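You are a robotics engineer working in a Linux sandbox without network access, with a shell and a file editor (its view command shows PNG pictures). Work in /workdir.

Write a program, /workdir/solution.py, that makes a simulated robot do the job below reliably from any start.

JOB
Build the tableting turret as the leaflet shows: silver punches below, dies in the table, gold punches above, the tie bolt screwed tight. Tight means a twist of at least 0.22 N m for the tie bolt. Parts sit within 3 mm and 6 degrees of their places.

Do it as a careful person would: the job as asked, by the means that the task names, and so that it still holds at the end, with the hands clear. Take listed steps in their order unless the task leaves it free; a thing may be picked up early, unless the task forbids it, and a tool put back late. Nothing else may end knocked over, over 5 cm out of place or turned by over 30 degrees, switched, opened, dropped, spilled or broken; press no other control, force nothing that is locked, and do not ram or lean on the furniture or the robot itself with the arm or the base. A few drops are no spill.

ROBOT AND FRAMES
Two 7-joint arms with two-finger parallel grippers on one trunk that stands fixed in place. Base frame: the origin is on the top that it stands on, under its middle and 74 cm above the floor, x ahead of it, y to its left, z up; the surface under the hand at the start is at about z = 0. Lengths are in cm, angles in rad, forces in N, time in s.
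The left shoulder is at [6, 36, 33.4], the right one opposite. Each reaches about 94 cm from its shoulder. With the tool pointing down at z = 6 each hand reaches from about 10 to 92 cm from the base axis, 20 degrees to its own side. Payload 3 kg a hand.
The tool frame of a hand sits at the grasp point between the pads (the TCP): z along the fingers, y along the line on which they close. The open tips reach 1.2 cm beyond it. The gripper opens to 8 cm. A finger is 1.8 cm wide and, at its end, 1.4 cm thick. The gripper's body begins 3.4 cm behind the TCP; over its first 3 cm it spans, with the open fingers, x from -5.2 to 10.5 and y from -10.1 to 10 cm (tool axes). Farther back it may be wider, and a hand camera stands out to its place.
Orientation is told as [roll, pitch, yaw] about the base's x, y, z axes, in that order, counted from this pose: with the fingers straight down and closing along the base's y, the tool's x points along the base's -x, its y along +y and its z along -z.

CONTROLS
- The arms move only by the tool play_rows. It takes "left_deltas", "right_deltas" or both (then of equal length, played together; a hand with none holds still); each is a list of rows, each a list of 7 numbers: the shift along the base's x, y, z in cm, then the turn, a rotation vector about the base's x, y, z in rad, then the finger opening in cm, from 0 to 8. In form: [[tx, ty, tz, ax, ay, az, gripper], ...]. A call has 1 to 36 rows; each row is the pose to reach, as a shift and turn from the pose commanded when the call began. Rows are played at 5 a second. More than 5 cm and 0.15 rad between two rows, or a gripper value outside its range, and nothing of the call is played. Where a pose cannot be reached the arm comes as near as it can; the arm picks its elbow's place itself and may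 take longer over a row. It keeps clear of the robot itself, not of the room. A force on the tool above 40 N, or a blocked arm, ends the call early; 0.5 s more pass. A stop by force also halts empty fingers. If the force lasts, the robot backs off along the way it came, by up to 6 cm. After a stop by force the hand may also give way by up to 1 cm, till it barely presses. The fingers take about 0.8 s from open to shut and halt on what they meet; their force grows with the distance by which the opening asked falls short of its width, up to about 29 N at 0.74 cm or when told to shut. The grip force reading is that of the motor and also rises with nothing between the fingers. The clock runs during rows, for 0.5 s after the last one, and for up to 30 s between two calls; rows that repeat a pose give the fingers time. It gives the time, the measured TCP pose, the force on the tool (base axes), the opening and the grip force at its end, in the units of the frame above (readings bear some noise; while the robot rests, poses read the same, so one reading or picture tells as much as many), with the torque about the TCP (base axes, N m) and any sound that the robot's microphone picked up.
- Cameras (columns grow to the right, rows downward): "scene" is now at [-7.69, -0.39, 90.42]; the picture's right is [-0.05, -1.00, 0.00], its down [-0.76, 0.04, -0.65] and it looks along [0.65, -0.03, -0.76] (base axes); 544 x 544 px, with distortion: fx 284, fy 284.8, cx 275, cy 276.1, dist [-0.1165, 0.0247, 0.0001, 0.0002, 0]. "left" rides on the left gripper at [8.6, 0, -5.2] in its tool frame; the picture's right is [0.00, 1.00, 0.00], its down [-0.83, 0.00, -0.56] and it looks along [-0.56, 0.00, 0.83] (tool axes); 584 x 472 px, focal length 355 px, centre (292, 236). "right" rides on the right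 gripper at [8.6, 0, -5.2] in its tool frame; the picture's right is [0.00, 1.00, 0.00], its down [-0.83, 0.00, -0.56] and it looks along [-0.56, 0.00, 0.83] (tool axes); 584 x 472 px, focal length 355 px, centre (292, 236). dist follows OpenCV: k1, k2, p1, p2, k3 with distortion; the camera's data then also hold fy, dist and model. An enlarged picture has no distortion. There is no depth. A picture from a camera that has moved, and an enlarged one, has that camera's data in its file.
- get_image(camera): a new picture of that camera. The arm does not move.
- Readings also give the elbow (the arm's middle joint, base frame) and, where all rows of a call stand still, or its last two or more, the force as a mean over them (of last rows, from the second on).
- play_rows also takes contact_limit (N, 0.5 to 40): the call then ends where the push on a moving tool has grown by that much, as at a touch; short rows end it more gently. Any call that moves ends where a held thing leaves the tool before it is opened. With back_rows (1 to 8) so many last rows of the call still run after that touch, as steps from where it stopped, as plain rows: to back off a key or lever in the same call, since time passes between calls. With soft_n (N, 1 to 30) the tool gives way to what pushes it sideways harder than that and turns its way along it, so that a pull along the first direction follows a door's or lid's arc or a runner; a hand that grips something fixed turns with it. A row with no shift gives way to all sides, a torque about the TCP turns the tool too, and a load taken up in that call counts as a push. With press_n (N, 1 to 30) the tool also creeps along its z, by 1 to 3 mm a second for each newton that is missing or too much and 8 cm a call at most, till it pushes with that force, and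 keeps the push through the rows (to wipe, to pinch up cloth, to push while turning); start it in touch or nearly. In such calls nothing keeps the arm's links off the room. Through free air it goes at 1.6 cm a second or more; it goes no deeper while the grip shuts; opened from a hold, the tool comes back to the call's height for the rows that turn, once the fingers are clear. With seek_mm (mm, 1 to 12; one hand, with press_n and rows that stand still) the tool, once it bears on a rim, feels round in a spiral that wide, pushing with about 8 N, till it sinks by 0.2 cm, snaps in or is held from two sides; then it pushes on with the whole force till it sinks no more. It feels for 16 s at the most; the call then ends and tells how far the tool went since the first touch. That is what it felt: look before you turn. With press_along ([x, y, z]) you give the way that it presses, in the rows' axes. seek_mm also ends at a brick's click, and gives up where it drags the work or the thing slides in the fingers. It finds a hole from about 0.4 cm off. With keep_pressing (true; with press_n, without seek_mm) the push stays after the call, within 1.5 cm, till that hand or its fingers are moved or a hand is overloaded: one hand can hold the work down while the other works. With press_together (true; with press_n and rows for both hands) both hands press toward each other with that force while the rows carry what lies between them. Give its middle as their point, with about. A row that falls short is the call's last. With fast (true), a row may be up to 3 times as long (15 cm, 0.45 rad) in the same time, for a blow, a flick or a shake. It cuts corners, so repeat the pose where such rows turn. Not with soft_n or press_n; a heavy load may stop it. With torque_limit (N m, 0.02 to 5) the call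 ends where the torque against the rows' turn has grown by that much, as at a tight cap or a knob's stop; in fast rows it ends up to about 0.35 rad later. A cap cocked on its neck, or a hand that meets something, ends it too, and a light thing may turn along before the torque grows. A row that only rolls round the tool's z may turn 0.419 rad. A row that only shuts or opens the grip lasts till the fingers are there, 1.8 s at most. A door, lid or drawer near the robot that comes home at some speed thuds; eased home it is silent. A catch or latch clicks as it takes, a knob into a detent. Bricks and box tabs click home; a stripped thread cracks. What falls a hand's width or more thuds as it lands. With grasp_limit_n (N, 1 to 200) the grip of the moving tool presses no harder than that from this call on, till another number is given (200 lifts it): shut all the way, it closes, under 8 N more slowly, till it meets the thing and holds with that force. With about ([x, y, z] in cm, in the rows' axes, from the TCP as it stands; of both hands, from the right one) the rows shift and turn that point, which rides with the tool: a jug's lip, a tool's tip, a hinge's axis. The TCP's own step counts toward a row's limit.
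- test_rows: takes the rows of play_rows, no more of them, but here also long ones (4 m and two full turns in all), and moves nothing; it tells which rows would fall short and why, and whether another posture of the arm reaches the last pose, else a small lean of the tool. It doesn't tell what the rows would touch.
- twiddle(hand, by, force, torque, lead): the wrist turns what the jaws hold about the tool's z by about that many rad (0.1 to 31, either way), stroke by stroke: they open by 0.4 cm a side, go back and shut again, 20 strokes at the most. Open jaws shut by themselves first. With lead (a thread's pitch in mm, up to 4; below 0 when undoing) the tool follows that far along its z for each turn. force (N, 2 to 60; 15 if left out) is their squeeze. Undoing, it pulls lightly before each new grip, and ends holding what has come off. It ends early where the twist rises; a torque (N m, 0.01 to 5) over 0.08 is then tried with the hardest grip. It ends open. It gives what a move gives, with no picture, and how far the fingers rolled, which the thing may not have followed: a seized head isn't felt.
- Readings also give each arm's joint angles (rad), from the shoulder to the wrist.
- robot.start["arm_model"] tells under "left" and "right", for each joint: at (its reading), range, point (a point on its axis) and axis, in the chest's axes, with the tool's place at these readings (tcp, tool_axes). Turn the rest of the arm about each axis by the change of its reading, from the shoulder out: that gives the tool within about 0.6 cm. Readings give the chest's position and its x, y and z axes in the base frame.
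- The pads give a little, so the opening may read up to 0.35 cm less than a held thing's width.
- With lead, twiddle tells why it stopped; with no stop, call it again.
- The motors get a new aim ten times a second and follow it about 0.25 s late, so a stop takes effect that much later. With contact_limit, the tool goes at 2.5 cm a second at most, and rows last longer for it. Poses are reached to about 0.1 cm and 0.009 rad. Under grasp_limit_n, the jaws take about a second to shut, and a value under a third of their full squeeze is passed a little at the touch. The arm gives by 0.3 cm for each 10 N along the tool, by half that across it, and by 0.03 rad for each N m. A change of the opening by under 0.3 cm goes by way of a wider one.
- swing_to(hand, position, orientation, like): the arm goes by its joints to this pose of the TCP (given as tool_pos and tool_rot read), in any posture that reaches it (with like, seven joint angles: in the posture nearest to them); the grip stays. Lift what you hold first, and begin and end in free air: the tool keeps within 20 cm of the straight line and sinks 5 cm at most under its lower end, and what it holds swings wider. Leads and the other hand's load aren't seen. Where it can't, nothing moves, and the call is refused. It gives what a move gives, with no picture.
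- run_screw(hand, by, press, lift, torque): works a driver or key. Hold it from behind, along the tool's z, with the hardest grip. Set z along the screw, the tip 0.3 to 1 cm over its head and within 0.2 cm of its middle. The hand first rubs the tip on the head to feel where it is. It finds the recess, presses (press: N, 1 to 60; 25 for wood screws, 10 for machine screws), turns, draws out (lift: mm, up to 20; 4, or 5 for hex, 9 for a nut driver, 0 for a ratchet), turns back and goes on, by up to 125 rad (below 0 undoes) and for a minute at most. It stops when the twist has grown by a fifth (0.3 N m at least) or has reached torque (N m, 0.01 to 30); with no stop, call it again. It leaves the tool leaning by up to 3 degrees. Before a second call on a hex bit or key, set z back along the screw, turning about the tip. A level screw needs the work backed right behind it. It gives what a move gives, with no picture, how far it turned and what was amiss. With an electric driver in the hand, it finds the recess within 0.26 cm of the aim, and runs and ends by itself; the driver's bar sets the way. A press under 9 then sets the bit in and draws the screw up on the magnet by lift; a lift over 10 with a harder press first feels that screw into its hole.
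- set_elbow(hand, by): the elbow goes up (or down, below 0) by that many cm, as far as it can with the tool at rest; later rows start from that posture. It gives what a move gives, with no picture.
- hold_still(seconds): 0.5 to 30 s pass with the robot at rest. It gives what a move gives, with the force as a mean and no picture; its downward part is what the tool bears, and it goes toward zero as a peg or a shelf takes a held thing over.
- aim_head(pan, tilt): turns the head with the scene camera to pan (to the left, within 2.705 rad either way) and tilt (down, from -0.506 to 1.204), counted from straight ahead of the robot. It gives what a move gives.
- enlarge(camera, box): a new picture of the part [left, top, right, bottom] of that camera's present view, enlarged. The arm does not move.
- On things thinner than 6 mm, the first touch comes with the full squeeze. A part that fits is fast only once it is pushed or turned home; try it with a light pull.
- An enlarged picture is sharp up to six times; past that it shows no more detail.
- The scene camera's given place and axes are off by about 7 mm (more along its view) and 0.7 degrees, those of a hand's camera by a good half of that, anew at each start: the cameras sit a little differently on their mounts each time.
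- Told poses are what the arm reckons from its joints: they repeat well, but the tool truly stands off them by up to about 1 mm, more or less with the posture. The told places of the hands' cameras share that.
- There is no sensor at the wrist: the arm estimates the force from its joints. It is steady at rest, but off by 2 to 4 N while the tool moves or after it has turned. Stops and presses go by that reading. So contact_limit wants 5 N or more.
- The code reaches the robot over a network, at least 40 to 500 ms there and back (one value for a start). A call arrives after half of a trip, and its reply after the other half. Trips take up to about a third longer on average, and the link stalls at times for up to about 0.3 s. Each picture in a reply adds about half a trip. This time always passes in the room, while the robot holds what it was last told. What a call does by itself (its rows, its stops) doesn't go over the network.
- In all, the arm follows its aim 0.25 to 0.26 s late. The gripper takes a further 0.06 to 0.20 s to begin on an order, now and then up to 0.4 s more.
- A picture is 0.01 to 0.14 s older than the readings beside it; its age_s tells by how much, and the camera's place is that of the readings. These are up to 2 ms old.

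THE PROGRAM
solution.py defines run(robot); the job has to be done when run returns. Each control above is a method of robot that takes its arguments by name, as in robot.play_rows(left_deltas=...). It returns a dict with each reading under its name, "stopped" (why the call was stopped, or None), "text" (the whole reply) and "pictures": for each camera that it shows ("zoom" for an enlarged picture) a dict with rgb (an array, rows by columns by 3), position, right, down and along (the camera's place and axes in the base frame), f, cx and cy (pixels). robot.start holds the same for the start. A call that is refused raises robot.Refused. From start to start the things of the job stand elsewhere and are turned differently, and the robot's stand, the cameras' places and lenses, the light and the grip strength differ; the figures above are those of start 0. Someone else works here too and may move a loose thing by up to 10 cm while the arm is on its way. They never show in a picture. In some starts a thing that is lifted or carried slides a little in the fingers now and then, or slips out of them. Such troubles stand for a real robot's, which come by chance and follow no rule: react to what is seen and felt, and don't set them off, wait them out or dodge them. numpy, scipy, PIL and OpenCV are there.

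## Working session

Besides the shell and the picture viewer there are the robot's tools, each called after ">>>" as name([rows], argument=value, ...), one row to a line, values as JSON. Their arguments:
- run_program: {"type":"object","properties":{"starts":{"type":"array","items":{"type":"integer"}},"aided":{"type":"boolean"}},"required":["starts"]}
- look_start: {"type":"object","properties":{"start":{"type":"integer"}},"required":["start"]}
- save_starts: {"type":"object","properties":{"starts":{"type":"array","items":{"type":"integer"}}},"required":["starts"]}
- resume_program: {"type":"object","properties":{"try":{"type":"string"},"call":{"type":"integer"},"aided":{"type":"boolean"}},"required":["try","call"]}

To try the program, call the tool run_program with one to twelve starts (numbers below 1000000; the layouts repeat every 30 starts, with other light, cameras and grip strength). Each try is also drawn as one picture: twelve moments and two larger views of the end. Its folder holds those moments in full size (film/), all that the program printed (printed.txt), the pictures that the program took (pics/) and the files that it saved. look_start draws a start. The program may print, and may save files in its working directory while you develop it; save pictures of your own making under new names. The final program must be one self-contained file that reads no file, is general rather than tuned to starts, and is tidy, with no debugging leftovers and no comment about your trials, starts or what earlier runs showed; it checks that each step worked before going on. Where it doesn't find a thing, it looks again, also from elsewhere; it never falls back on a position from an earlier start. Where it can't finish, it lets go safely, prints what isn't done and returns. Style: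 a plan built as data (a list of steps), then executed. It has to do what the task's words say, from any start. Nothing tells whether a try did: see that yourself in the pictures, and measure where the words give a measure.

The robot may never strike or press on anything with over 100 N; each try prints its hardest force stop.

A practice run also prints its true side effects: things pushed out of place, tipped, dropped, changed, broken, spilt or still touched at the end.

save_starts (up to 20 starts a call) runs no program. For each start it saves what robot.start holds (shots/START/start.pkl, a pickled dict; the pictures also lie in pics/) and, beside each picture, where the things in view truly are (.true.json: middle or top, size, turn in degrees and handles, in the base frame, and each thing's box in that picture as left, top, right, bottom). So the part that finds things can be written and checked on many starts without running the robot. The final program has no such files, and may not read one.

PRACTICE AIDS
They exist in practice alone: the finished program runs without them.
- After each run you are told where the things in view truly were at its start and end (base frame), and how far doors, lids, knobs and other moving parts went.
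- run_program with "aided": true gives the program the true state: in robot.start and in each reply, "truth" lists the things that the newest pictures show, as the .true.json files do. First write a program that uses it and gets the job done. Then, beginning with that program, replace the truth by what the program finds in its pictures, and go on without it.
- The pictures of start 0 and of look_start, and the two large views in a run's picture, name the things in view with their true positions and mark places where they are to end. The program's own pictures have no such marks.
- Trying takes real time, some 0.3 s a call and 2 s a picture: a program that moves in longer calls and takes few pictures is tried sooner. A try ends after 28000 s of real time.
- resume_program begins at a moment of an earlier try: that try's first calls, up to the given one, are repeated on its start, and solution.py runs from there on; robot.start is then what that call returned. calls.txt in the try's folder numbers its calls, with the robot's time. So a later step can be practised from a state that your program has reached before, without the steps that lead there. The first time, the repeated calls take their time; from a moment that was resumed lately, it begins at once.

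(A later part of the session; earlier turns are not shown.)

```bash
cd /workdir && cat src/h_job.py
```

```text
# ---------------------------------------------------------------- the work

@dataclass(frozen=True)
class Seat:
    """Where a kind of part goes in the turret."""
    height: float               # of its underside
    guide: Kind                 # the plate whose hole or spigot it meets first
    depth: float                # how far it goes on from there
    count: int = 1


SEATS = {LOWER: Seat(1.2, BASE, 2.4, 4), TABLE: Seat(12.44, BASE, 2.2), DIE: Seat(13.22, TABLE, 2.22, 4),
         GUIDE: Seat(19.44, TABLE, 0.7), BOLT: Seat(13.0, GUIDE, 10.85), UPPER: Seat(14.54, GUIDE, 7.1, 4)}
BOLT_PITCH_MM, BOLT_TRAVEL, BOLT_TORQUE = 1.25, 0.52, 0.38
DRAG_LIFT = 0.5
UPRIGHT_REACH, TILTED_REACH = 76.0, 82.5        # from a shoulder, for work on top of the turret


class Job:
    """The skills with which the turret is built."""

    def __init__(self, robot):
        self.scene = Scene(robot)
        self.arms, self.things = self.scene.arms, self.scene.things
        self.site = None            # where the turret is built
        self.doubt = 0.0            # after failed tries, this much chance goes into the choice of a grasp
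        self.random = np.random.default_rng(0)

    @property
    def base(self):
        return self.scene.all(BASE)[0]

    def loose(self, kind):
        return [thing for thing in self.scene.all(kind) if thing.host is not self.base]

    def seats(self, kind):
        """The open seats for a kind of part, the farthest first."""
        seat = SEATS[kind]
        places = [Place(pose(station + seat.height * Z), self.base, seat.depth)
                  for station in (STATIONS if seat.count > 1 else [0 * Z])]
        taken = [thing.place.offset for thing in self.scene.all(kind) if thing.host is self.base]
        side = np.sign(sum(thing.middle[1] for thing in self.loose(kind)))
        return sorted((place for place in places if all(norm((place.offset - T)[:2, 3]) > 1 for T in taken)),
                      key=lambda place: place.pose[:2, 3] @ [-1, 0.5 * side])

    # -- choosing

    def takings(self, thing, things=None):
        others = [other for other in things or self.things if other is not thing]
        ratings = {arm: rate_taking(arm, thing, others) for arm in self.arms}
        for costs, _ in ratings.values():
            costs += self.doubt * (self.random.random(costs.shape) + self.random.random((len(costs), 1)))
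        return ratings

    def leavings(self, place, *parts):
        return {arm: rate_leaving(arm, HOLDS[parts[0].kind], place, arm.obstacles(*parts)) for arm in self.arms}

    def awkwardness(self, thing, spots):
        """How hard a part would be to take from each of these spots on the bench."""
        room = np.min([other.distance(spots + z * Z) for other in self.things if other is not thing for z in (0.3, 8)],
                      axis=0) - thing.kind.radius
        reach = np.array([norm((spots - arm.kinematics.shoulder)[:, :2], axis=1) for arm in self.arms])
        costs = 0.5 * (np.abs(reach - 58) - 16).clip(0).min(0) - room.clip(0, 10)
        return np.where((room < 1) | (norm(spots - self.site, axis=1) < 17), np.inf, costs)

    def resting_places(self, thing):
        """Free places where a part can be put down and taken up anew, the handiest first."""
        if thing.kind is UPPER:
            return [slot for slot in slots(self.scene.all(UPPER_RACK)[0])
                    if clearance(Thing(UPPER, pose(slot.depth * Z) @ slot.pose), self.scene.solid(thing)) > -0.3]
        spots = spots_in(self.scene.zone + [[6, 10], [-6, -10]], 2)
        costs = self.awkwardness(thing, spots) + 0.05 * norm(spots - thing.middle, axis=1)
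        rests = [turn(angle * Z) @ lying(BOLT) for angle in around(4)] if thing.kind is BOLT else [pose()]
        return [Place(pose(spot) @ rest) for spot in spots[cheapest(spots, costs, 8, 10)] for rest in rests
                if clearance(Thing(thing.kind, pose(spot) @ rest), self.scene.solid(thing)) > 1]

    def relay(self, thing, takings, leavings=None):
        """A grasp and a resting place for a part, such that it can go on from there to be left so; or None."""
        for place in self.resting_places(thing) if possible(takings) else []:
            grasp = carrying_grasp(thing.kind, takings, self.leavings(place, thing), False)
            if grasp and leavings:
                others = [other for other in self.things if other is not thing]
                onward = self.takings(Thing(thing.kind, place.pose, place), others)
                grasp = carrying_grasp(thing.kind, onward, leavings, thing.kind in PLATES) and grasp
            if grasp:
                return grasp, place
        return None

    def choose(self, kind):
        """The part to be moved next, its grasp, and the seat or resting place that it goes to; or None."""
        parts = {thing: self.takings(thing) for thing in self.loose(kind)}
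        parts = {thing: takings for thing, takings in parts.items() if possible(takings)}
        for seat in self.seats(kind) if parts else []:
            leavings = self.leavings(seat, *parts)
            grasps = {thing: carrying_grasp(kind, takings, leavings, kind in PLATES)
                      for thing, takings in parts.items() if possible(leavings)}
            for thing in sorted(grasps, key=lambda part: (bool(part.host), grasps[part].cost if grasps[part] else 99)):
                way = (grasps[thing], seat) if grasps[thing] else self.relay(thing, parts[thing], leavings)
                if way:
                    return thing, *way
        return None

    def stranded(self, move):
        """The loose parts that no hand could take when their turn comes, were the base moved so."""
        things = [thing for thing in self.things if thing is not self.base] + [Thing(BASE, pose(move) @ self.base.pose)]
        parts = []
        for kind in SEATS:
            parts += [part for part in self.loose(kind) if not part.host and not possible(self.takings(part, things))]
            things = ([thing for thing in things if thing not in self.loose(kind)]
                      + [Thing(kind, pose(move) @ seat.pose) for seat in self.seats(kind)])
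        return parts

    def in_the_way(self, thing, move):
        """The things that a part would run into if it slid so."""
        stops = [replace(thing, pose=pose(share * move + 0.1 * Z) @ thing.pose) for share in np.linspace(0, 1, 9)]
        rooms = {other: [clearance(stop, [other]) for stop in stops] for other in self.scene.solid(thing)}
        return [other for other, room in rooms.items() if min(room) < min(room[0] - 0.05, 0.5)]

    # -- handling

    def take(self, thing, grasp, lift):
        arm, hold = grasp.arm, grasp.hold
        DEBUG("take", thing.kind.name, r2(thing.middle, 1), arm.name, "cost", r2(grasp.cost), "w", hold.width, "tilt", round(180 - np.degrees(lean(hold.tool))))
        arm.opening = max(arm.opening, hold.opening)
        arm.travel(grasp.posture)
        self.scene.confirm(thing, arm.picture())
        goal = thing.pose @ hold.tool
        arm.opening = hold.opening
        if not (arm.line(goal @ pose(-4 * Z), 4) and arm.line(goal, contact_limit=10)):
            if norm((goal - arm.tool)[:3, 3]) > 0.4:
                self.scene.lose(thing)
                raise Trouble(f"the {arm.name} hand did not get to the {thing.kind.name}")
        arm.fingers(0)
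        DEBUG("   shut", arm.width, "err", r2((arm.tool - goal)[:3, 3]), "F", r2(arm.force, 1))
        if abs(arm.width - hold.width) > 0.4:
            self.scene.lose(thing)
            raise Trouble(f"the fingers did not close on the {thing.kind.name}")
        tool = inv(thing.pose) @ arm.tool
        centred = tool @ pose(apply(inv(tool), [tool[2, 3] * Z])[0] * Y)
        arm.held, arm.hold = thing, replace(hold, tool=pose(centred[:3, 3], hold.tool[:3, :3]))
        thing.place = None
        if not arm.line(pose(lift * Z) @ arm.aim, 6):
            raise Trouble(f"the {thing.kind.name} did not come up")

    def put(self, arm, place):
        thing, hold = arm.held, arm.hold
        costs, postures = (rated[0] for rated in rate_leaving(arm, [hold], place, arm.obstacles()))
        costs += 1.5 * arm.effort(postures[:, 2])
        if thing.kind in PLATES and place.host:
            costs[np.arange(len(SPINS)) % (len(SPINS) // 4) > 0] = np.inf
        if np.isinf(costs.min()):
            raise Trouble(f"there is no room to put the {thing.kind.name} down")
        DEBUG("   put", r2(place.pose[:3, 3], 1), "cost", r2(costs.min()))
        arm.travel(postures[costs.argmin(), 2])
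        picture = arm.picture()
        DEBUG("   held", SPY.true(thing), "w", arm.width, "F", r2(arm.force, 1))
        if place.host:
            guide = self.scene.all(SEATS[thing.kind].guide)[0] if place.host is self.base else place.host
            self.scene.confirm_host(guide, picture)
        goal = place.pose @ SPINS[costs.argmin()] @ arm.hold.tool
        self.lower(arm, goal, place.depth, min(hold.short, place.depth))
        self.release(arm)
        thing.pose = place.pose @ SPINS[costs.argmin()]
        self.scene.confirm_rest(thing, place, arm.picture())

    def lower(self, arm, goal, depth, short):
        """Lowers the held part until it bears or is so much short of its goal, feeling for the hole if need be."""
        def above(height):
            return pose(height * Z) @ goal

        arm.line(above(depth + 1.2), 5)
        end = short or -0.4
        for _ in range(3):
            for height, speed in ((max(depth - 0.7, end), 1.0), (end, 2.0)):
                if arm.aim[2, 3] > goal[2, 3] + height + 0.05 and not arm.line(above(height), speed, contact_limit=8):
                    break
            left = arm.tool[2, 3] - goal[2, 3] - short
            DEBUG("   lowered; left", r2(left), "err", r2((arm.tool - goal)[:2, 3]), "F", r2(arm.force, 1))
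            if left < 0.3 or left + short < depth - 1 and left < 1.2 or not depth:
                return
            arm.stay(3, press_n=10, seek_mm=4, press_along=[0, 0, -1])
            arm.aim = arm.tool
            goal = pose((arm.tool - goal)[:3, 3] * [1, 1, 0]) @ goal
        raise Trouble(f"the {arm.held.kind.name} did not go in")

    def release(self, arm):
        arm.held = None
        arm.fingers(arm.hold.opening)
        arm.line(arm.aim @ pose(-STAND_OFF * Z))

    def move(self, thing, grasp, place):
        self.take(thing, grasp, lift_of(thing))
        self.put(grasp.arm, place)

    def drag(self, thing, move):
        """Slides a part straight along the bench, and tells whether a hand could do that."""
        def rate(arm, choices, share):
            places = [pose(share * move) @ thing.pose] * len(choices)
            return rate_holds(arm, choices, places, DRAG_LIFT, arm.obstacles(thing))

        usable = np.any([np.isfinite(rate(arm, DRAG_HOLDS[thing.kind], 0)[0]) for arm in self.arms], axis=(0, 2))
        choices, ratings = [hold for hold, use in zip(DRAG_HOLDS[thing.kind], usable) if use], {}
        for arm in self.arms if choices else []:
            costs, postures = map(np.array, zip(*[rate(arm, choices, share) for share in np.linspace(0, 1, 5)]))
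            costs[:, np.abs(np.diff(postures[..., 1, :], axis=0)).max((0, 3)) > 0.7] = np.inf
            ratings[arm] = costs.max(0) + [[hold.cost] for hold in choices], postures[0]
        grasp = cheapest_grasp(choices, ratings)
        if grasp:
            arm, place = grasp.arm, Place(pose(move) @ thing.pose)
            self.take(thing, grasp, DRAG_LIFT)
            DEBUG('   drag', r2(move[:2], 1))
            arm.line(pose(move) @ arm.aim, 2.5, contact_limit=20)
            arm.line(pose(-DRAG_LIFT * Z) @ arm.aim, 1)
            self.release(arm)
            self.scene.confirm_rest(thing, place, arm.picture())
        return bool(grasp)

    def recover(self):
        """Frees the hands after a step went wrong."""
        for arm in self.arms:
            thing = arm.held
            for place in self.resting_places(thing)[:8] if thing else []:
                if arm.held and arm.gripping:
                    with suppress(Trouble):
                        arm.line(pose(max(0.5, 2 - clearance(thing, self.scene.solid())) * Z) @ arm.aim, 5)
                        self.put(arm, place)
            if arm.held:
                self.scene.lose(thing)
                arm.held = None
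            if not arm.opening:
                arm.fingers(max(arm.width + PLAY, 3))
            if arm.room(arm.q[None])[0] < 1:
                arm.line(arm.aim @ pose(-5 * Z))

    # -- the steps

    def survey(self):
        self.scene.survey()

    def bring_base_within_reach(self):
        """Slides the base as little as lets a hand stand upright over it and leaves the loose parts within reach."""
        moves = spots_in([[-20, -20], [4, 20]], 0.5)
        sites, loose = self.base.pose[:3, 3] + moves, self.scene.all(TABLE, GUIDE, DIE, BOLT)
        near, far = np.sort([norm((sites - arm.kinematics.shoulder)[:, :2], axis=1) for arm in self.arms], axis=0)
        costs = 3 + norm(moves, axis=1) + 2 * (near - UPRIGHT_REACH + 2).clip(0)
        for other in self.scene.solid(self.base):
            costs[other.distance(sites + 0.8 * Z) < BASE.radius + 0.8] += 6 if other in loose else np.inf
        costs = np.where(moves.any(1), costs, 0) + np.where(near > UPRIGHT_REACH, np.inf, (far - TILTED_REACH).clip(0))
        options = []
        for index in cheapest(moves, costs, 3, 16):
            if not options or costs[index] < min(options)[0]:
                options.append((costs[index] + 25 * len(self.stranded(moves[index])), index))
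        for _, index in sorted(options):
            self.site, blocking = sites[index], self.in_the_way(self.base, moves[index])
            if not moves[index].any() or (all(other in loose and self.put_aside(other) for other in blocking)
                                          and self.drag(self.base, moves[index])):
                return
        raise Trouble("the turret base cannot be brought within reach")

    def put_aside(self, thing):
        """Carries or drags a part to a handier place, and tells whether a hand could do that."""
        relay = self.relay(thing, self.takings(thing))
        if relay:
            self.move(thing, *relay)
        return bool(relay) or self.drag_clear(thing)

    def drag_clear(self, rod):
        if rod.kind not in RODS or rod.upright:
            return False
        moves, grip = spots_in([[-16, -16], [16, 16]], 1), apply(rod.pose, [0.85 * rod.kind.height * Z])[0] * [1, 1, 0]
        costs = self.awkwardness(rod, grip + moves) + 0.1 * norm(moves, axis=1)
        others = [other for other in self.things if other is not rod]
        return any(move.any() and not self.in_the_way(rod, move)
                   and possible(self.takings(replace(rod, pose=pose(move) @ rod.pose), others)) and self.drag(rod, move)
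                   for move in moves[cheapest(moves, costs, 3, 60)])

    def lay_out(self):
        """Moves aside the parts that the growing turret would put out of reach."""
        for thing in self.stranded(0 * X):
            self.put_aside(thing)

    def install(self, kind, count):
        """Seats parts of a kind until so many of them are in the turret."""
        for _ in range(6):
            if SEATS[kind].count - len(self.seats(kind)) >= count:
                return
            choice = self.choose(kind)
            if choice:
                self.move(*choice)
            elif not any(self.drag_clear(thing) for thing in self.loose(kind)):
                break
        raise Trouble(f"no {kind.name} can be taken to its seat")

    def tighten(self):
        bolt, = self.scene.all(BOLT)
        hold, options = holds(11.9, 3.5, (0,))[0], []
        for arm in self.arms:
            costs, postures = (rated[0] for rated in rate_holds(arm, [hold], [bolt.pose], 1, arm.obstacles(bolt)))
            costs += 0.3 * np.abs(postures[:, 1, 6] - (arm.kinematics.low[6] + arm.kinematics.high[6]) / 2)
            options.append((costs.clip(0, 9).mean(), costs.min(), arm, costs.argmin(), postures))
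        _, cost, arm, spin, postures = min(options, key=lambda option: option[0])
        if np.isinf(cost):
            raise Trouble("no hand can stand upright over the tie bolt")
        arm.travel(postures[spin, 0])
        self.scene.confirm_host(self.scene.all(GUIDE)[0], arm.picture())
        goal = bolt.pose @ SPINS[spin] @ hold.tool
        arm.opening = hold.opening
        if not (arm.line(goal @ pose(-2.5 * Z), 5) and arm.line(goal, contact_limit=10)):
            raise Trouble("the hand did not get to the tie bolt's knob")
        for _ in range(4):
            reply = arm.call("twiddle", hand=arm.name, by=31, force=15, torque=BOLT_TORQUE, lead=BOLT_PITCH_MM)
            if reply["stopped"]:
                break
        arm.aim, arm.opening = arm.tool, max(float(arm.width), hold.opening)
        arm.line(pose(STAND_OFF * Z) @ arm.aim)
        if "torque" not in str(reply["stopped"]):
            raise Trouble("the tie bolt did not come tight")
        place = Place(pose((SEATS[BOLT].height - BOLT_TRAVEL) * Z), self.base, SEATS[BOLT].depth + BOLT_TRAVEL)
        bolt.pose = place.pose
        self.scene.confirm_rest(bolt, place, arm.picture())

    def stand_clear(self):
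        for arm in self.arms:
            arm.park()


# ---------------------------------------------------------------- the plan

@dataclass(frozen=True)
class Step:
    what: str
    skill: callable
    arguments: tuple = ()


def fitting(kind):
    count = SEATS[kind].count
    return [Step(f"fit {kind.name} {k} of {count}" if count > 1 else f"fit the {kind.name}", Job.install, (kind, k))
            for k in range(1, count + 1)]


PLAN = [
    Step("find the parts", Job.survey),
    Step("bring the turret base within reach", Job.bring_base_within_reach),
    Step("lay out the parts within reach", Job.lay_out),
    *fitting(LOWER),
    *fitting(TABLE),
    *fitting(DIE),
    *fitting(GUIDE),
    *fitting(BOLT),
    Step("screw the tie bolt tight", Job.tighten),
    *fitting(UPPER),
]
STAND_CLEAR = Step("take the hands clear", Job.stand_clear)
TRIES = 6


def carry_out(job, step):
    """Does one step, with further tries after trouble, and tells whether it worked."""
    for attempt in range(TRIES):
        job.doubt = 0.6 * max(attempt - 1, 0)
        DEBUG("STEP", step.what)
        try:
            if step is not STAND_CLEAR:
                job.scene.find_lost()
            step.skill(job, *step.arguments)
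            return True
        except Trouble as trouble:
            print(f"{step.what}: {trouble}")
            DEBUG("TROUBLE", trouble)
            with suppress(Trouble):
                job.recover()
    return False


def run(robot):
    job = Job(robot)
    for index, step in enumerate(PLAN):
        if not carry_out(job, step):
            print("Not done: " + "; ".join(later.what for later in PLAN[index:]))
            break
    else:
        print("The turret is built.")
    if not carry_out(job, STAND_CLEAR):
        print(f"Not done: {STAND_CLEAR.what}")
```

```bash
cd /workdir && for f in ed load mock rehearse spy dev replay top t12 t13; do echo "#### $f"; cat my/$f.py; done; cat my/build.sh
```

```text
#### ed
def sub(f,a,b,n=1):
    s=open(f).read(); assert a in s,(f,a); open(f,'w').write(s.replace(a,b,n))
def between(f,a,b,new):
    s=open(f).read(); i=s.index(a); j=s.index(b,i) if b else len(s); open(f,'w').write(s[:i]+new+s[j:])
A,B,C,D,E,F,G,H=['/workdir/src/'+n+'.py' for n in 'a_head b_things c_kin d_vision e_motion f_grasp g_scene h_job'.split()]
#### load
import glob,pickle,time,sys
exec(''.join(open(f).read() for f in sorted(glob.glob('/workdir/src/*.py'))))
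def draw(pic,things,others=(),col=(255,0,0),im=None,s=1):
    if im is None: im=cv2.resize(pic.rgb.clip(0,255).astype(np.uint8),None,fx=s,fy=s,interpolation=cv2.INTER_CUBIC)
    for t in things:
        for u,v in pic.project(visible_edges(pic,t,others)[0]): cv2.circle(im,(int(((u+.5)*s-.5)*8),int(((v+.5)*s-.5)*8)),4,col,-1,cv2.LINE_AA,3)
    return im
def sheet(ims,cols=3,out='/workdir/my/m.png'):
    h=max(i.shape[0] for i in ims);w=max(i.shape[1] for i in ims);M=np.zeros((h*((len(ims)+cols-1)//cols),w*cols,3),np.uint8)
    for k,i in enumerate(ims): M[h*(k//cols):h*(k//cols)+i.shape[0],w*(k%cols):w*(k%cols)+i.shape[1]]=i
    cv2.imwrite(out,M[...,::-1])
S0=pickle.load(open('/workdir/shots/1/start.pkl','rb'))
def toolof(st,h): return pose(st[h+'_tool_pos'],Rotation.from_euler('xyz',st[h+'_tool_rot']).as_matrix())@DOWN
def mklens(): return {h:Lens(S0['pictures'][h],toolof(S0,h)) for h in('left','right')}
KN={k.name:k for k in (BASE,TABLE,GUIDE,LOWER,UPPER,DIE,BOLT)}
import os,json
np.set_printoptions(linewidth=200,suppress=True)
if os.path.exists('/workdir/my/m.png'): os.remove('/workdir/my/m.png')
def picfiles(run): return sorted([f for f in glob.glob(run+'/pics/*.png') if '/000_' not in f],key=lambda f:int(f.split('/')[-1].split('_')[0]))
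def logpics(run):
    D=pickle.load(open(f'/workdir/runs/{run}/log.pkl','rb'));st=D['start'];L={h:Lens(S0['pictures'][h] if 'pictures' not in st or h not in st['pictures'] else st['pictures'][h],toolof(st if h in st.get('pictures',{}) else S0,h)) for h in('left','right')};P=[]
    for i,(k,a,r) in enumerate(D['log']):
        if k=='get_image' and a['camera'] in L:
            p=Picture(r['pictures'][a['camera']],L[a['camera']],st[a['camera']+'_width']);p.n=i+1;p.truth=r.get('truth');P.append(p)
        elif isinstance(r,dict) and 'left_width' in r: st=r
    import re,ast
    c=re.findall(r'calibrated \d+ (.*)',open(f'/workdir/runs/{run}/debug.txt').read())
    if c:
        for h,e in zip(L,ast.literal_eval(c[-1])): L[h].error=np.array(e)/[1,1,1,100,100,100,100]
    return P
def crop(p,point,half=9,size=380,things=()):
    c=p.project(np.array([point],float))[0];r=half*p.f/norm(p.eye-point);s=size/2/r
    im=cv2.warpAffine(p.rgb.clip(0,255).astype(np.uint8),np.array([[s,0,size/2-s*c[0]],[0,s,size/2-s*c[1]]]),(size,size),flags=cv2.INTER_CUBIC)
    for t in things:
        for u,v in (p.project(visible_edges(p,t,())[0])-c)*s+size/2: cv2.circle(im,(int(u*8),int(v*8)),6,(255,0,0),-1,cv2.LINE_AA,3)
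    return cv2.putText(im,str(getattr(p,'n','')),(3,16),0,.6,(255,255,0),2)
def seeing(P,point): return sorted([p for p in P if p.sample(p.free,np.array([point],float))[0]],key=lambda p:norm(p.eye-point))
#### mock
# kinematic stand-in for the robot: no physics, blank pictures
class Mock:
    class Refused(Exception): pass
    def __init__(s,n):
        import json
        s.start=pickle.load(open(f'/workdir/shots/{n}/start.pkl','rb'))
        s.start['truth']=json.load(open(f'/workdir/shots/{n}/pics/000_scene.true.json'))['things']
        s.st={k:v for k,v in s.start.items() if k!='pictures'}; s.st['text']=''
        s.K={h:Kinematics(s.start['arm_model'][h],s.start['chest position']) for h in('left','right')}
        s.M={h:inv(toolof(s.st,h))@camera_pose(s.start['pictures'][h]) for h in s.K}; s.calls=0
    def put(s,h,T,q):
        s.st=dict(s.st); s.st[h+'_tool_pos']=T[:3,3].tolist(); s.st[h+'_tool_rot']=roll_pitch_yaw(T@DOWN); s.st[h+'_joint angles']=list(q); s.calls+=1; s.st['time']+=2; return s.st
    def swing_to(s,hand,position,orientation,like):
        T=pose(position,Rotation.from_euler('xyz',orientation).as_matrix())@DOWN
        assert np.allclose(T,s.K[hand].tool(np.array([like]))[0],atol=1e-3)
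        return s.put(hand,T,like)
    def play_rows(s,left_deltas=None,right_deltas=None,**k):
        h,r=('left',left_deltas[-1]) if left_deltas else('right',right_deltas[-1]); T=toolof(s.st,h)
        T=pose(T[:3,3]+r[:3],(turn(r[3:6])@T)[:3,:3]); q=np.array(s.st[h+'_joint angles'])
        q,ok=s.K[h].solve([T],s.K[h].swivel(q),q)
        if not ok[0]: print('MOCK: row out of reach',h,T[:3,3])
        s.put(h,T,q[0]); s.st[h+'_width']=r[6] if r[6]>0 else getattr(s,'shut',lambda h:0)(h); return s.st
    def get_image(s,camera):
        C=toolof(s.st,camera)@s.M[camera]; p=dict(s.start['pictures'][camera],position=C[:3,3],right=C[:3,0],down=C[:3,1],along=C[:3,2]); p['rgb']=p['rgb']*0
        return dict(pictures={camera:p},truth=s.start['truth'])
    def enlarge(s,camera,box): return dict(pictures={'zoom':s.get_image(camera)['pictures'][camera]},truth=s.start['truth'])
#### rehearse
# runs the plan on the kinematic mock with perfect vision
exec(open('/workdir/my/load.py').read())
for f in('mock','spy'): exec(open(f'/workdir/my/{f}.py').read())
import re,ast
SV={}
for blk in re.split(r'\n(?=\d+ L)',open('/workdir/my/survey.txt').read()):
    SV[int(blk.split()[0])]={m[1]:ast.literal_eval(m[2]) for m in re.finditer(r'     ([a-z ]+) (\[\(.*\)\]) ',blk)}
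def world(n):
    tr=SV[n];W=[]
    for k in (BASE,TABLE,GUIDE,DIE):
        W+=[Thing(k,pose([*c[:2],0.4*(k is DIE and c[2]>1.3)])@turn(np.radians(y)*Z)) for c,y,_ in tr[k.name]]
    while sum(t.kind is DIE for t in W)<4: W.append(Thing(DIE,pose((17.9,48.6,0))))
    for k,rk in((LOWER,LOWER_RACK),(UPPER,UPPER_RACK)):
        c=np.array([t[0] for t in tr[k.name]]);d=c[3]-c[0];c=c.mean(0) if k is LOWER else c[2]
        r=Thing(rk,pose([*c[:2],0])@turn(np.arctan2(d[1],d[0])*Z));W+=[r]+[Thing(k,s.pose,s) for s in slots(r)]
    T=pose((49,-3,0))@turn(QUARTER*Z) if W[0].pose[0,3]>50 else pose((51,1,0))@turn(-QUARTER*Z)
    for f in glob.glob(f'/workdir/runs/*_start{n}/world.pkl'):
        w=dict(pickle.load(open(f,'rb')));T=w['leaflet'];W.append(Thing(TRAY,w['tray']))
    W+=[Thing(LEAFLET,T),Thing(BEHIND_LEAFLET,T)]
    c,y,t=tr['tie bolt'][0]
    W.append(Thing(BOLT,pose([*c[:2],0])@turn(np.radians(y-90)*Z)@(lying(BOLT) if t>40 else pose())))
    for f in glob.glob(f'/workdir/runs/*_start{n}/world.pkl'): W[-1].pose=w['tie bolt']
    return W
def go(n,mod=None):
    R=Spy(Mock(n))
    def survey(s):
        s.things+=world(n); b=s.all(BASE)[0].pose[0,3]; s.zone=area_round(np.array([76 if b>50 else 25,0]),np.array([36,60]))
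        if mod: mod(s)
    Scene.survey=survey
    def conf(s,t,p): pass
    def rest(s,t,pl,p): t.place=pl if pl.host else None
    Scene.confirm=Scene.confirm_host=conf;Scene.confirm_rest=rest;Arm.picture=lambda s:None
    def take(s,t,g,l,real=TAKE): R.r.shut=lambda h:g.hold.width; real(s,t,g,l)
    Job.take=take
    Mock.twiddle=lambda s,**k:dict(s.st,stopped='torque')
    run(R)
TAKE=Job.take;TRIES=2
if sys.argv[0].endswith('rehearse.py'):
  for n in map(int,sys.argv[1:]):
    OUT=open(f'/tmp/reh{n}.txt','w',1); t=time.time(); print('==',n,end=' ')
    try: go(n)
    except (Exception,SystemExit): traceback.print_exc(-2)
    L=open(f'/tmp/reh{n}.txt').read()
    print('   ',re.findall(r'drag .*',L),SPY.n,'calls',round(time.time()-t),'s',' '.join(f'{m[0][0]}{m[1][0]}{m[2][0].upper()}{m[4]}({float(m[3]):.1f})' for m in re.findall(r'take (\w+) (\w+) \[.*\] (\w+) cost (\S+) w \S+ tilt (\S+)',L)),flush=True)
#### spy
import pickle,time,traceback
KN={k.name:k for k in (BASE,TABLE,GUIDE,LOWER,UPPER,DIE,BOLT)}
def r2(v,n=2): return np.round(v,n).tolist()
SPY=None; OFFLINE='S0' in globals(); OUT=None if OFFLINE else open('debug.txt','w',1)
def DEBUG(*a): print(f'[{SPY.n} {SPY.st["time"]:.0f}s cpu{time.process_time():.0f}]',*a,file=OUT)
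class Spy:
    def __init__(s,r):
        global SPY; SPY=s
        s.r=r; s.start=r.start; s.Refused=r.Refused; s.truth=r.start.get('truth'); s.log=[]; s.n=0; s.st=r.start
    def __getattr__(s,k):
        def f(**a):
            s.n+=1
            try: r=getattr(s.r,k)(**a)
            except s.Refused as e:
                s.log.append((k,a,str(e))); raise
            if r.get('truth') is not None and k=='get_image': s.truth=r['truth']
            s.log.append((k,a,r if k=='get_image' else {x:v for x,v in r.items() if x!='pictures'}))
            if 'time' in r and k!='get_image':
                s.st=r
                ex=[l[:150] for l in r['text'].split('\n') if l and not l.startswith(('left_','right_','time','chest','head pan','left joints','right joints')) and 'as much as was asked' not in l]
                if ex: DEBUG('    #',k,ex)
            return r
        return f
    def true(s,thing,truth=None):
        c=[t for t in truth or s.truth or [] if t['name']==thing.kind.name]
        if not c: return None
        t=min(c,key=lambda t:norm(t['centre']-thing.middle))
        return 'off',r2(thing.middle-t['centre']),'tilt',t['tilt'],*(['yaw',round(np.degrees(wrap(heading(thing.pose)-np.radians(t['yaw']),QUARTER)),1)] if thing.kind.period else [])
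    def save(s):
        if not OFFLINE: pickle.dump(dict(start=s.start,log=s.log),open('log.pkl','wb'))
#### dev


def run(robot,real=run):
    R=Spy(robot)
    try: real(R)
    except SystemExit as e: print('EXIT',e)
    finally: R.save()
#### replay
# replays a logged try through the present sources
class Replay:
    offline=True
    class Refused(Exception): pass
    def __init__(s,run):
        D=pickle.load(open(f'{run}/log.pkl','rb')); s.start=D['start']; s.log=D['log']; s.i=0
    def __getattr__(s,k):
        def f(**a):
            if s.i>=len(s.log): raise SystemExit('end of log')
            n,b,r=s.log[s.i]
            if n!=k: raise SystemExit(f'diverged at {s.i+1}: {k} instead of {n}')
            s.i+=1
            if isinstance(r,str): raise s.Refused(r)
            return r
        return f
#### top
exec(open('/workdir/my/rehearse.py').read())
def top(W,label,s=4.5):
    xs,ys=np.meshgrid(np.arange(105,-5,-1/s),np.arange(58,-58,-1/s),indexing='ij');im=np.full(xs.shape+(3,),255,np.uint8)
    for y in(36,-36):
        d=np.hypot(xs-6,ys-y)
        for r in(31,80,88.7): im[abs(d-r)<.13]=(255,150,150) if y>0 else(150,200,150)
    for z in(.2,.8,2,3.3,5,7,10,13):
        for t in W:
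            m=t.distance(np.stack([xs,ys,z+0*xs],-1))<0; im[m]=np.array({BOLT:(255,0,0),DIE:(255,0,255),UPPER:(255,200,0),GUIDE:(0,80,255)}.get(t.kind,(220,220,220)))*(1-z/22)
    cv2.putText(im,label,(5,20),0,.7,(0,0,0),2);return im
if sys.argv[0].endswith('top.py'):
    sheet([top(world(int(n))+[Thing(POLE,pose()),Thing(PEDESTAL,pose((6,36,0))),Thing(PEDESTAL,pose((6,-36,0)))],n) for n in sys.argv[1:]])
#### t12
exec(open('/workdir/my/rehearse.py').read())
OUT=open('/dev/null','w')
def mk(n):
    j=Job(Spy(Mock(n)));j.things+=world(n);j.scene.zone=area_round(np.array([76 if j.base.pose[0,3]>50 else 25,0]),np.array([36,60]));return j
def summ(t,r): return {a.name[0]:[(i,round(180-np.degrees(lean(HOLDS[t.kind][i].tool))),int(np.isfinite(c[i]).sum()),r2(c[i].min(),1)) for i in range(len(c)) if np.isfinite(c[i]).any()] for a,(c,_) in r.items()}
def why(j,t):
    print(t.kind.name,r2(t.middle,1),'now',summ(t,j.takings(t)))
    print('   alone',summ(t,{a:rate_taking(a,t,[]) for a in j.arms}))
    n0=sum(np.isfinite(c).sum() for c,_ in j.takings(t).values())
    for o in j.things:
        if o is not t and norm(o.middle-t.middle)<40:
            r={a:rate_taking(a,t,a.obstacles(t,o)) for a in j.arms}
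            if sum(np.isfinite(c).sum() for c,_ in r.values())>n0: print('   w/o',o.kind.name,r2(o.middle,0),summ(t,r))
if sys.argv[0].endswith('t12.py'):
  for n,k,p in((4,TABLE,(90,-5)),(11,DIE,(88,-6)),(18,DIE,(88,-8)),(21,DIE,(93,-31)),(29,DIE,(88,-18)),(14,DIE,(7,23)),(27,TABLE,(90,-12))):
    j=mk(n);print(n,end=' ');why(j,min(j.scene.all(k),key=lambda t:norm(t.middle[:2]-p)))
  j=mk(24);print(r2(j.base.middle))
  for t in j.scene.all(DIE): print(r2(t.middle),summ(t,j.takings(t)))
#### t13
exec(open('/workdir/my/t12.py').read())
for n in (4,3,8,10,6,11,28):
    j=mk(n);t=j.scene.all(BOLT)[0];j.site=j.base.pose[:3,3]
    j.things[:]=[o for o in j.things if o.kind not in(LOWER,TABLE,DIE,GUIDE)]
    t0=time.time();print(n,summ(t,j.takings(t)),round(time.time()-t0,1))
    ch=DRAG_HOLDS[BOLT]
    for a in j.arms:
        c=rate_holds(a,ch,[t.pose]*len(ch),.5,a.obstacles(t))[0]
        print('  ',a.name,[(r2(h.tool[2,3]),round(180-np.degrees(lean(h.tool))),r2(x.min(),1)) for h,x in zip(ch,c) if np.isfinite(x).any()])
#!/bin/bash
cd /workdir; cat src/*.py "$@" > solution.py; python -c "import ast;ast.parse(open('solution.py').read())"
```

```bash
cd /workdir && export OMP_NUM_THREADS=1 OPENBLAS_NUM_THREADS=1 && python my/top.py 8 10 27 3 4 11; cat /tmp/r1.txt /tmp/r2.txt | grep -A1 '^==' | cut -c1-220 | tail -40; grep -E '^[0-9]+ L|tie bolt' my/survey.txt | cut -c1-150
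```

```text
== 4 The turret is built.
    ['drag [-2.0, -0.5]', 'drag [-3.0, 16.0]'] 226 calls 90 s tbL0(0.7) tbL45(2.0) lpL15(1.0) lpL15(0.8) lpL15(0.9) lpR0(0.9) dtR55(5.3) rdR0(1.2) rdR15(1.5) rdR45(3.4) rdR45(3.3) pgL15(1.9) tbL75(1.5) upR15(1.1) upR0(0.
== 3 The turret is built.
    ['drag [-11.5, -3.5]', 'drag [-6.0, 16.0]'] 223 calls 93 s tbL30(1.5) tbL120(1.6) lpL15(1.1) lpL0(0.4) lpL15(0.8) lpL15(0.8) dtR0(0.9) rdR0(1.1) rdR0(1.1) rdR0(1.2) rdR0(1.1) pgL15(1.5) tbL75(2.0) upR15(1.1) upR0(0.4
== 14 The turret is built.
    ['drag [3.0, 0.0]'] 231 calls 74 s tbL0(1.0) lpL15(1.1) lpL15(1.4) lpL15(1.6) lpL15(1.6) dtR15(1.8) rdL0(1.8) rdL15(2.2) rdL15(2.5) rdL55(6.0) rdR15(2.5) pgL0(1.8) tbL75(3.2) upL0(0.8) upL0(0.7) upL15(1.3) upL15(1.4)
== 20 The turret is built.
    ['drag [-12.5, -5.5]'] 230 calls 42 s dtR0(1.2) rdR15(1.3) tbR30(1.0) lpR0(0.6) lpR0(0.7) lpR0(0.6) lpR0(0.6) dtR0(0.9) rdR0(0.9) rdR0(1.0) rdR0(1.1) rdR15(1.6) pgL15(1.4) tbL75(3.0) upR15(1.1) upR0(0.5) upR0(0.7) up
== 6 The turret is built.
    ['drag [-3.0, -1.5]'] 204 calls 35 s tbR0(0.7) lpR0(0.7) lpR0(0.7) lpR0(0.7) lpR0(0.7) dtR0(0.3) rdR0(1.0) rdR0(1.1) rdR15(1.3) rdR30(1.8) pgL0(1.3) tbL75(1.4) upR15(1.1) upR0(0.4) upR0(0.7) upR0(0.6)
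== 0 fit ring die 4 of 4: no ring die can be taken to its seat
fit ring die 4 of 4: no ring die can be taken to its seat
--
== 1 The turret is built.
    [] 203 calls 84 s lpR0(0.9) lpR0(1.0) lpR0(0.9) lpR15(1.3) dtR15(1.3) rdR15(1.5) rdL15(2.1) rdR45(2.7) rdR30(2.7) pgL0(1.5) tbR60(2.0) upR0(0.6) upR0(0.7) upR0(0.9) upR0(1.0)
== 27 fit the tie bolt: no tie bolt can be taken to its seat
fit the tie bolt: no tie bolt can be taken to its seat
--
== 8 fit the tie bolt: no tie bolt can be taken to its seat
fit the tie bolt: no tie bolt can be taken to its seat
--
== 10 fit the tie bolt: no tie bolt can be taken to its seat
fit the tie bolt: no tie bolt can be taken to its seat
--
== 21 The turret is built.
    ['drag [-2.5, -5.0]'] 207 calls 36 s tbR0(0.8) lpR0(0.7) lpR0(0.7) lpR0(0.6) lpR0(0.6) dtR0(0.3) rdR0(1.4) rdR15(1.5) rdR15(1.5) rdR45(3.0) pgL15(1.7) tbL75(1.3) upR15(1.1) upR0(0.5) upR0(0.6) upR0(0.6)
== 24 The turret is built.
    [] 216 calls 52 s lpR0(0.9) lpR0(0.9) lpR0(0.8) lpR0(1.0) dtR15(1.0) rdR15(2.0) rdL30(2.4) rdR15(2.9) rdL30(8.4) pgL0(1.3) tbR75(3.1) upR0(0.6) upR0(0.7) upR0(1.0) upR0(1.2)
== 23 The turret is built.
    ['drag [-2.0, -0.5]'] 206 calls 40 s tbR0(0.7) lpR0(0.7) lpR0(0.8) lpR0(0.7) lpR0(0.6) dtR0(0.3) rdR0(1.0) rdR0(1.2) rdR15(1.4) rdR45(3.4) pgL15(1.8) tbL75(1.1) upR15(1.1) upR0(0.5) upR0(0.6) upR0(0.5)
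== 25 The turret is built.
    ['drag [-2.0, -0.5]'] 206 calls 55 s tbR0(0.6) lpR0(0.7) lpR0(0.7) lpR0(0.7) lpR0(0.6) dtR0(0.3) rdR0(1.2) rdR15(1.5) rdR15(1.8) rdR45(3.0) pgL0(1.1) tbL75(1.1) upR15(1.1) upR0(0.4) upR0(0.9) upR0(0.6)
0 L [53.2, 14.61, 31.03] R [53.19, -37.36, 35.75] [-0.047, 0.857] [-7.69 -0.39 90.42] 16
     tie bolt [([55.3, -4.1, 1.2], 133.0, 83)] {(3.6, 3.6, 13.7)}
1 L [52.06, 39.83, 35.01] R [60.52, -10.58, 32.29] [-0.075, 1.124] [-9.52 -0.49 88.43] 16
     tie bolt [([31.5, -40.8, 1.2], 117.0, 83)] {(3.6, 3.6, 13.7)}
2 L [53.14, 12.82, 34.3] R [54.47, -39.66, 35.22] [0.04, 0.878] [-7.81  0.34 90.24] 16
     tie bolt [([59.0, 33.4, 1.2], -2.0, 83)] {(3.6, 3.6, 13.7)}
3 L [62.71, 21.95, 31.14] R [50.04, -28.96, 30.96] [-0.133, 0.766] [-7.27 -1.16 91.19] 16
     tie bolt [([58.2, 18.3, 1.2], -2.0, 83)] {(3.6, 3.6, 13.7)}
4 L [56.98, 8.61, 30.15] R [48.81, -33.26, 30.52] [-0.082, 0.88] [-7.85 -0.67 90.23] 16
     tie bolt [([52.4, 15.6, 1.2], 32.0, 83)] {(3.6, 3.6, 13.7)}
5 L [52.79, 18.66, 29.47] R [47.93, -22.75, 34.85] [-0.079, 0.922] [-8.1  -0.62 89.89] 16
     tie bolt [([61.2, 32.2, 1.2], -125.0, 83)] {(3.6, 3.6, 13.7)}
6 L [56.36, 21.89, 34.27] R [52.81, -28.86, 31.6] [0.009, 0.791] [-7.320e+00  7.000e-02  9.098e+01] 16
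     tie bolt [([51.7, 29.8, 1.2], 151.0, 83)] {(3.6, 3.6, 13.7)}
7 L [59.43, 21.15, 31.36] R [46.39, -26.5, 32.45] [0.087, 0.962] [-8.36  0.67 89.58] 16
     tie bolt [([55.7, 36.4, 1.2], 45.0, 83)] {(3.6, 3.6, 13.7)}
8 L [61.15, 9.37, 31.76] R [50.55, -40.06, 28.38] [-0.138, 0.848] [-7.71 -1.15 90.49] 16
     tie bolt [([54.3, -1.6, 1.2], -174.0, 83)] {(3.6, 3.6, 13.7)}
9 L [61.53, 22.25, 29.07] R [49.26, -31.78, 31.58] [-0.012, 0.717] [-6.96 -0.11 91.63] 16
     tie bolt [([68.1, 40.1, 1.2], 77.0, 83)] {(3.6, 3.6, 13.7)}
10 L [58.58, 24.19, 33.04] R [44.74, -18.62, 25.36] [-0.162, 1.124] [-9.59 -1.05 88.42] 16
     tie bolt [([45.9, -29.9, 1.2], 175.0, 83)] {(3.6, 3.6, 13.7)}
11 L [61.32, 24.8, 27.16] R [47.14, -23.87, 33.5] [-0.026, 0.908] [-7.99 -0.22 90.01] 16
     tie bolt [([49.7, 27.4, 1.2], 154.0, 83)] {(3.6, 3.6, 13.7)}
12 L [59.77, 22.29, 35.91] R [61.6, -29.35, 33.72] [0.065, 0.686] [-6.84  0.58 91.91] 16
     tie bolt [([52.4, 27.5, 1.2], 159.0, 83)] {(3.6, 3.6, 13.7)}
13 L [46.34, 31.98, 34.42] R [54.87, -11.39, 31.72] [0.007, 1.166] [-9.830e+00  5.000e-02  8.817e+01] 16
     tie bolt [([40.0, -32.9, 1.2], -174.0, 83)] {(3.6, 3.6, 13.7)}
14 L [52.75, 44.31, 28.0] R [59.78, -4.72, 28.09] [0.063, 1.127] [-9.54  0.4  88.41] 16
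     tie bolt [([38.6, -38.3, 1.2], -114.0, 83)] {(3.6, 3.6, 13.7)}
15 L [56.99, 4.51, 33.79] R [49.59, -33.84, 26.11] [-0.161, 0.799] [-7.47 -1.37 90.91] 16
     tie bolt [([60.4, -5.2, 1.2], -49.0, 83)] {(3.6, 3.6, 13.7)}
16 L [58.22, 10.03, 26.59] R [54.14, -35.49, 31.96] [-0.012, 0.812] [-7.42 -0.1  90.8 ] 16
     tie bolt [([49.5, 25.5, 1.2], -177.0, 83)] {(3.6, 3.6, 13.7)}
17 L [59.3, 32.35, 33.65] R [52.6, -23.27, 30.44] [0.035, 1.143] [-9.66  0.22 88.3 ] 16
     tie bolt [([30.2, -8.2, 1.2], -70.0, 83)] {(3.6, 3.6, 13.7)}
18 L [59.8, 16.29, 29.75] R [54.57, -39.63, 25.77] [0.058, 0.82] [-7.49  0.48 90.73] 16
     tie bolt [([52.1, 33.1, 1.2], -161.0, 83)] {(3.6, 3.6, 13.7)}
19 L [44.99, 26.38, 33.06] R [67.0, -14.51, 29.29] [-0.016, 1.1] [-9.32 -0.1  88.59] 16
     tie bolt [([46.6, -25.4, 1.2], 12.0, 83)] {(3.6, 3.6, 13.7)}
20 L [52.96, 17.05, 32.82] R [47.84, -24.82, 33.41] [-0.051, 0.812] [-7.44 -0.43 90.8 ] 16
     tie bolt [([56.1, 33.7, 1.2], -60.0, 83)] {(3.6, 3.6, 13.7)}
21 L [58.51, 22.9, 29.49] R [54.36, -23.95, 28.8] [0.051, 0.777] [-7.26  0.45 91.1 ] 16
     tie bolt [([62.4, 33.7, 1.2], -159.0, 83)] {(3.6, 3.6, 13.7)}
22 L [55.22, 9.1, 33.22] R [52.85, -36.98, 34.32] [-0.059, 0.864] [-7.74 -0.49 90.36] 16
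     tie bolt [([77.1, 26.6, 1.2], -8.0, 83)] {(3.6, 3.6, 13.7)}
23 L [59.15, 20.87, 29.57] R [58.98, -37.23, 29.16] [-0.176, 0.904] [-8.1  -1.41 90.03] 16
     tie bolt [([73.0, 23.6, 1.2], -8.0, 83)] {(3.6, 3.6, 13.7)}
24 L [48.69, 38.03, 33.23] R [62.26, -12.3, 29.38] [0.176, 1.124] [-9.61  1.14 88.43] 16
     tie bolt [([46.6, -26.8, 1.2], 79.0, 83)] {(3.6, 3.6, 13.7)}
25 L [59.65, 15.03, 26.57] R [61.54, -32.99, 35.91] [-0.248, 0.953] [-8.51 -1.88 89.65] 16
     tie bolt [([73.6, 27.0, 1.2], 88.0, 83)] {(3.6, 3.6, 13.7)}
26 L [44.91, 33.46, 31.31] R [61.69, -3.85, 30.76] [0.185, 1.107] [-9.48  1.22 88.54] 16
     tie bolt [([47.4, 0.9, 1.2], -8.0, 83)] {(3.6, 3.6, 13.7)}
27 L [64.5, 20.01, 30.9] R [54.47, -40.25, 33.97] [-0.059, 0.859] [-7.71 -0.49 90.4 ] 16
     tie bolt [([55.7, 8.5, 1.2], -171.0, 83)] {(3.6, 3.6, 13.7)}
28 L [56.52, 14.69, 35.42] R [49.65, -26.92, 28.61] [-0.005, 0.827] [-7.520e+00 -4.000e-02  9.066e+01] 16
     tie bolt [([60.2, 22.0, 6.8], 79.0, 6)] {(3.6, 3.6, 13.7)}
29 L [59.8, 16.65, 35.0] R [47.22, -33.3, 36.29] [-0.01, 0.876] [-7.800e+00 -9.000e-02  9.026e+01] 16
     tie bolt [([58.6, -7.4, 1.2], -106.0, 83)] {(3.6, 3.6, 13.7)}
```

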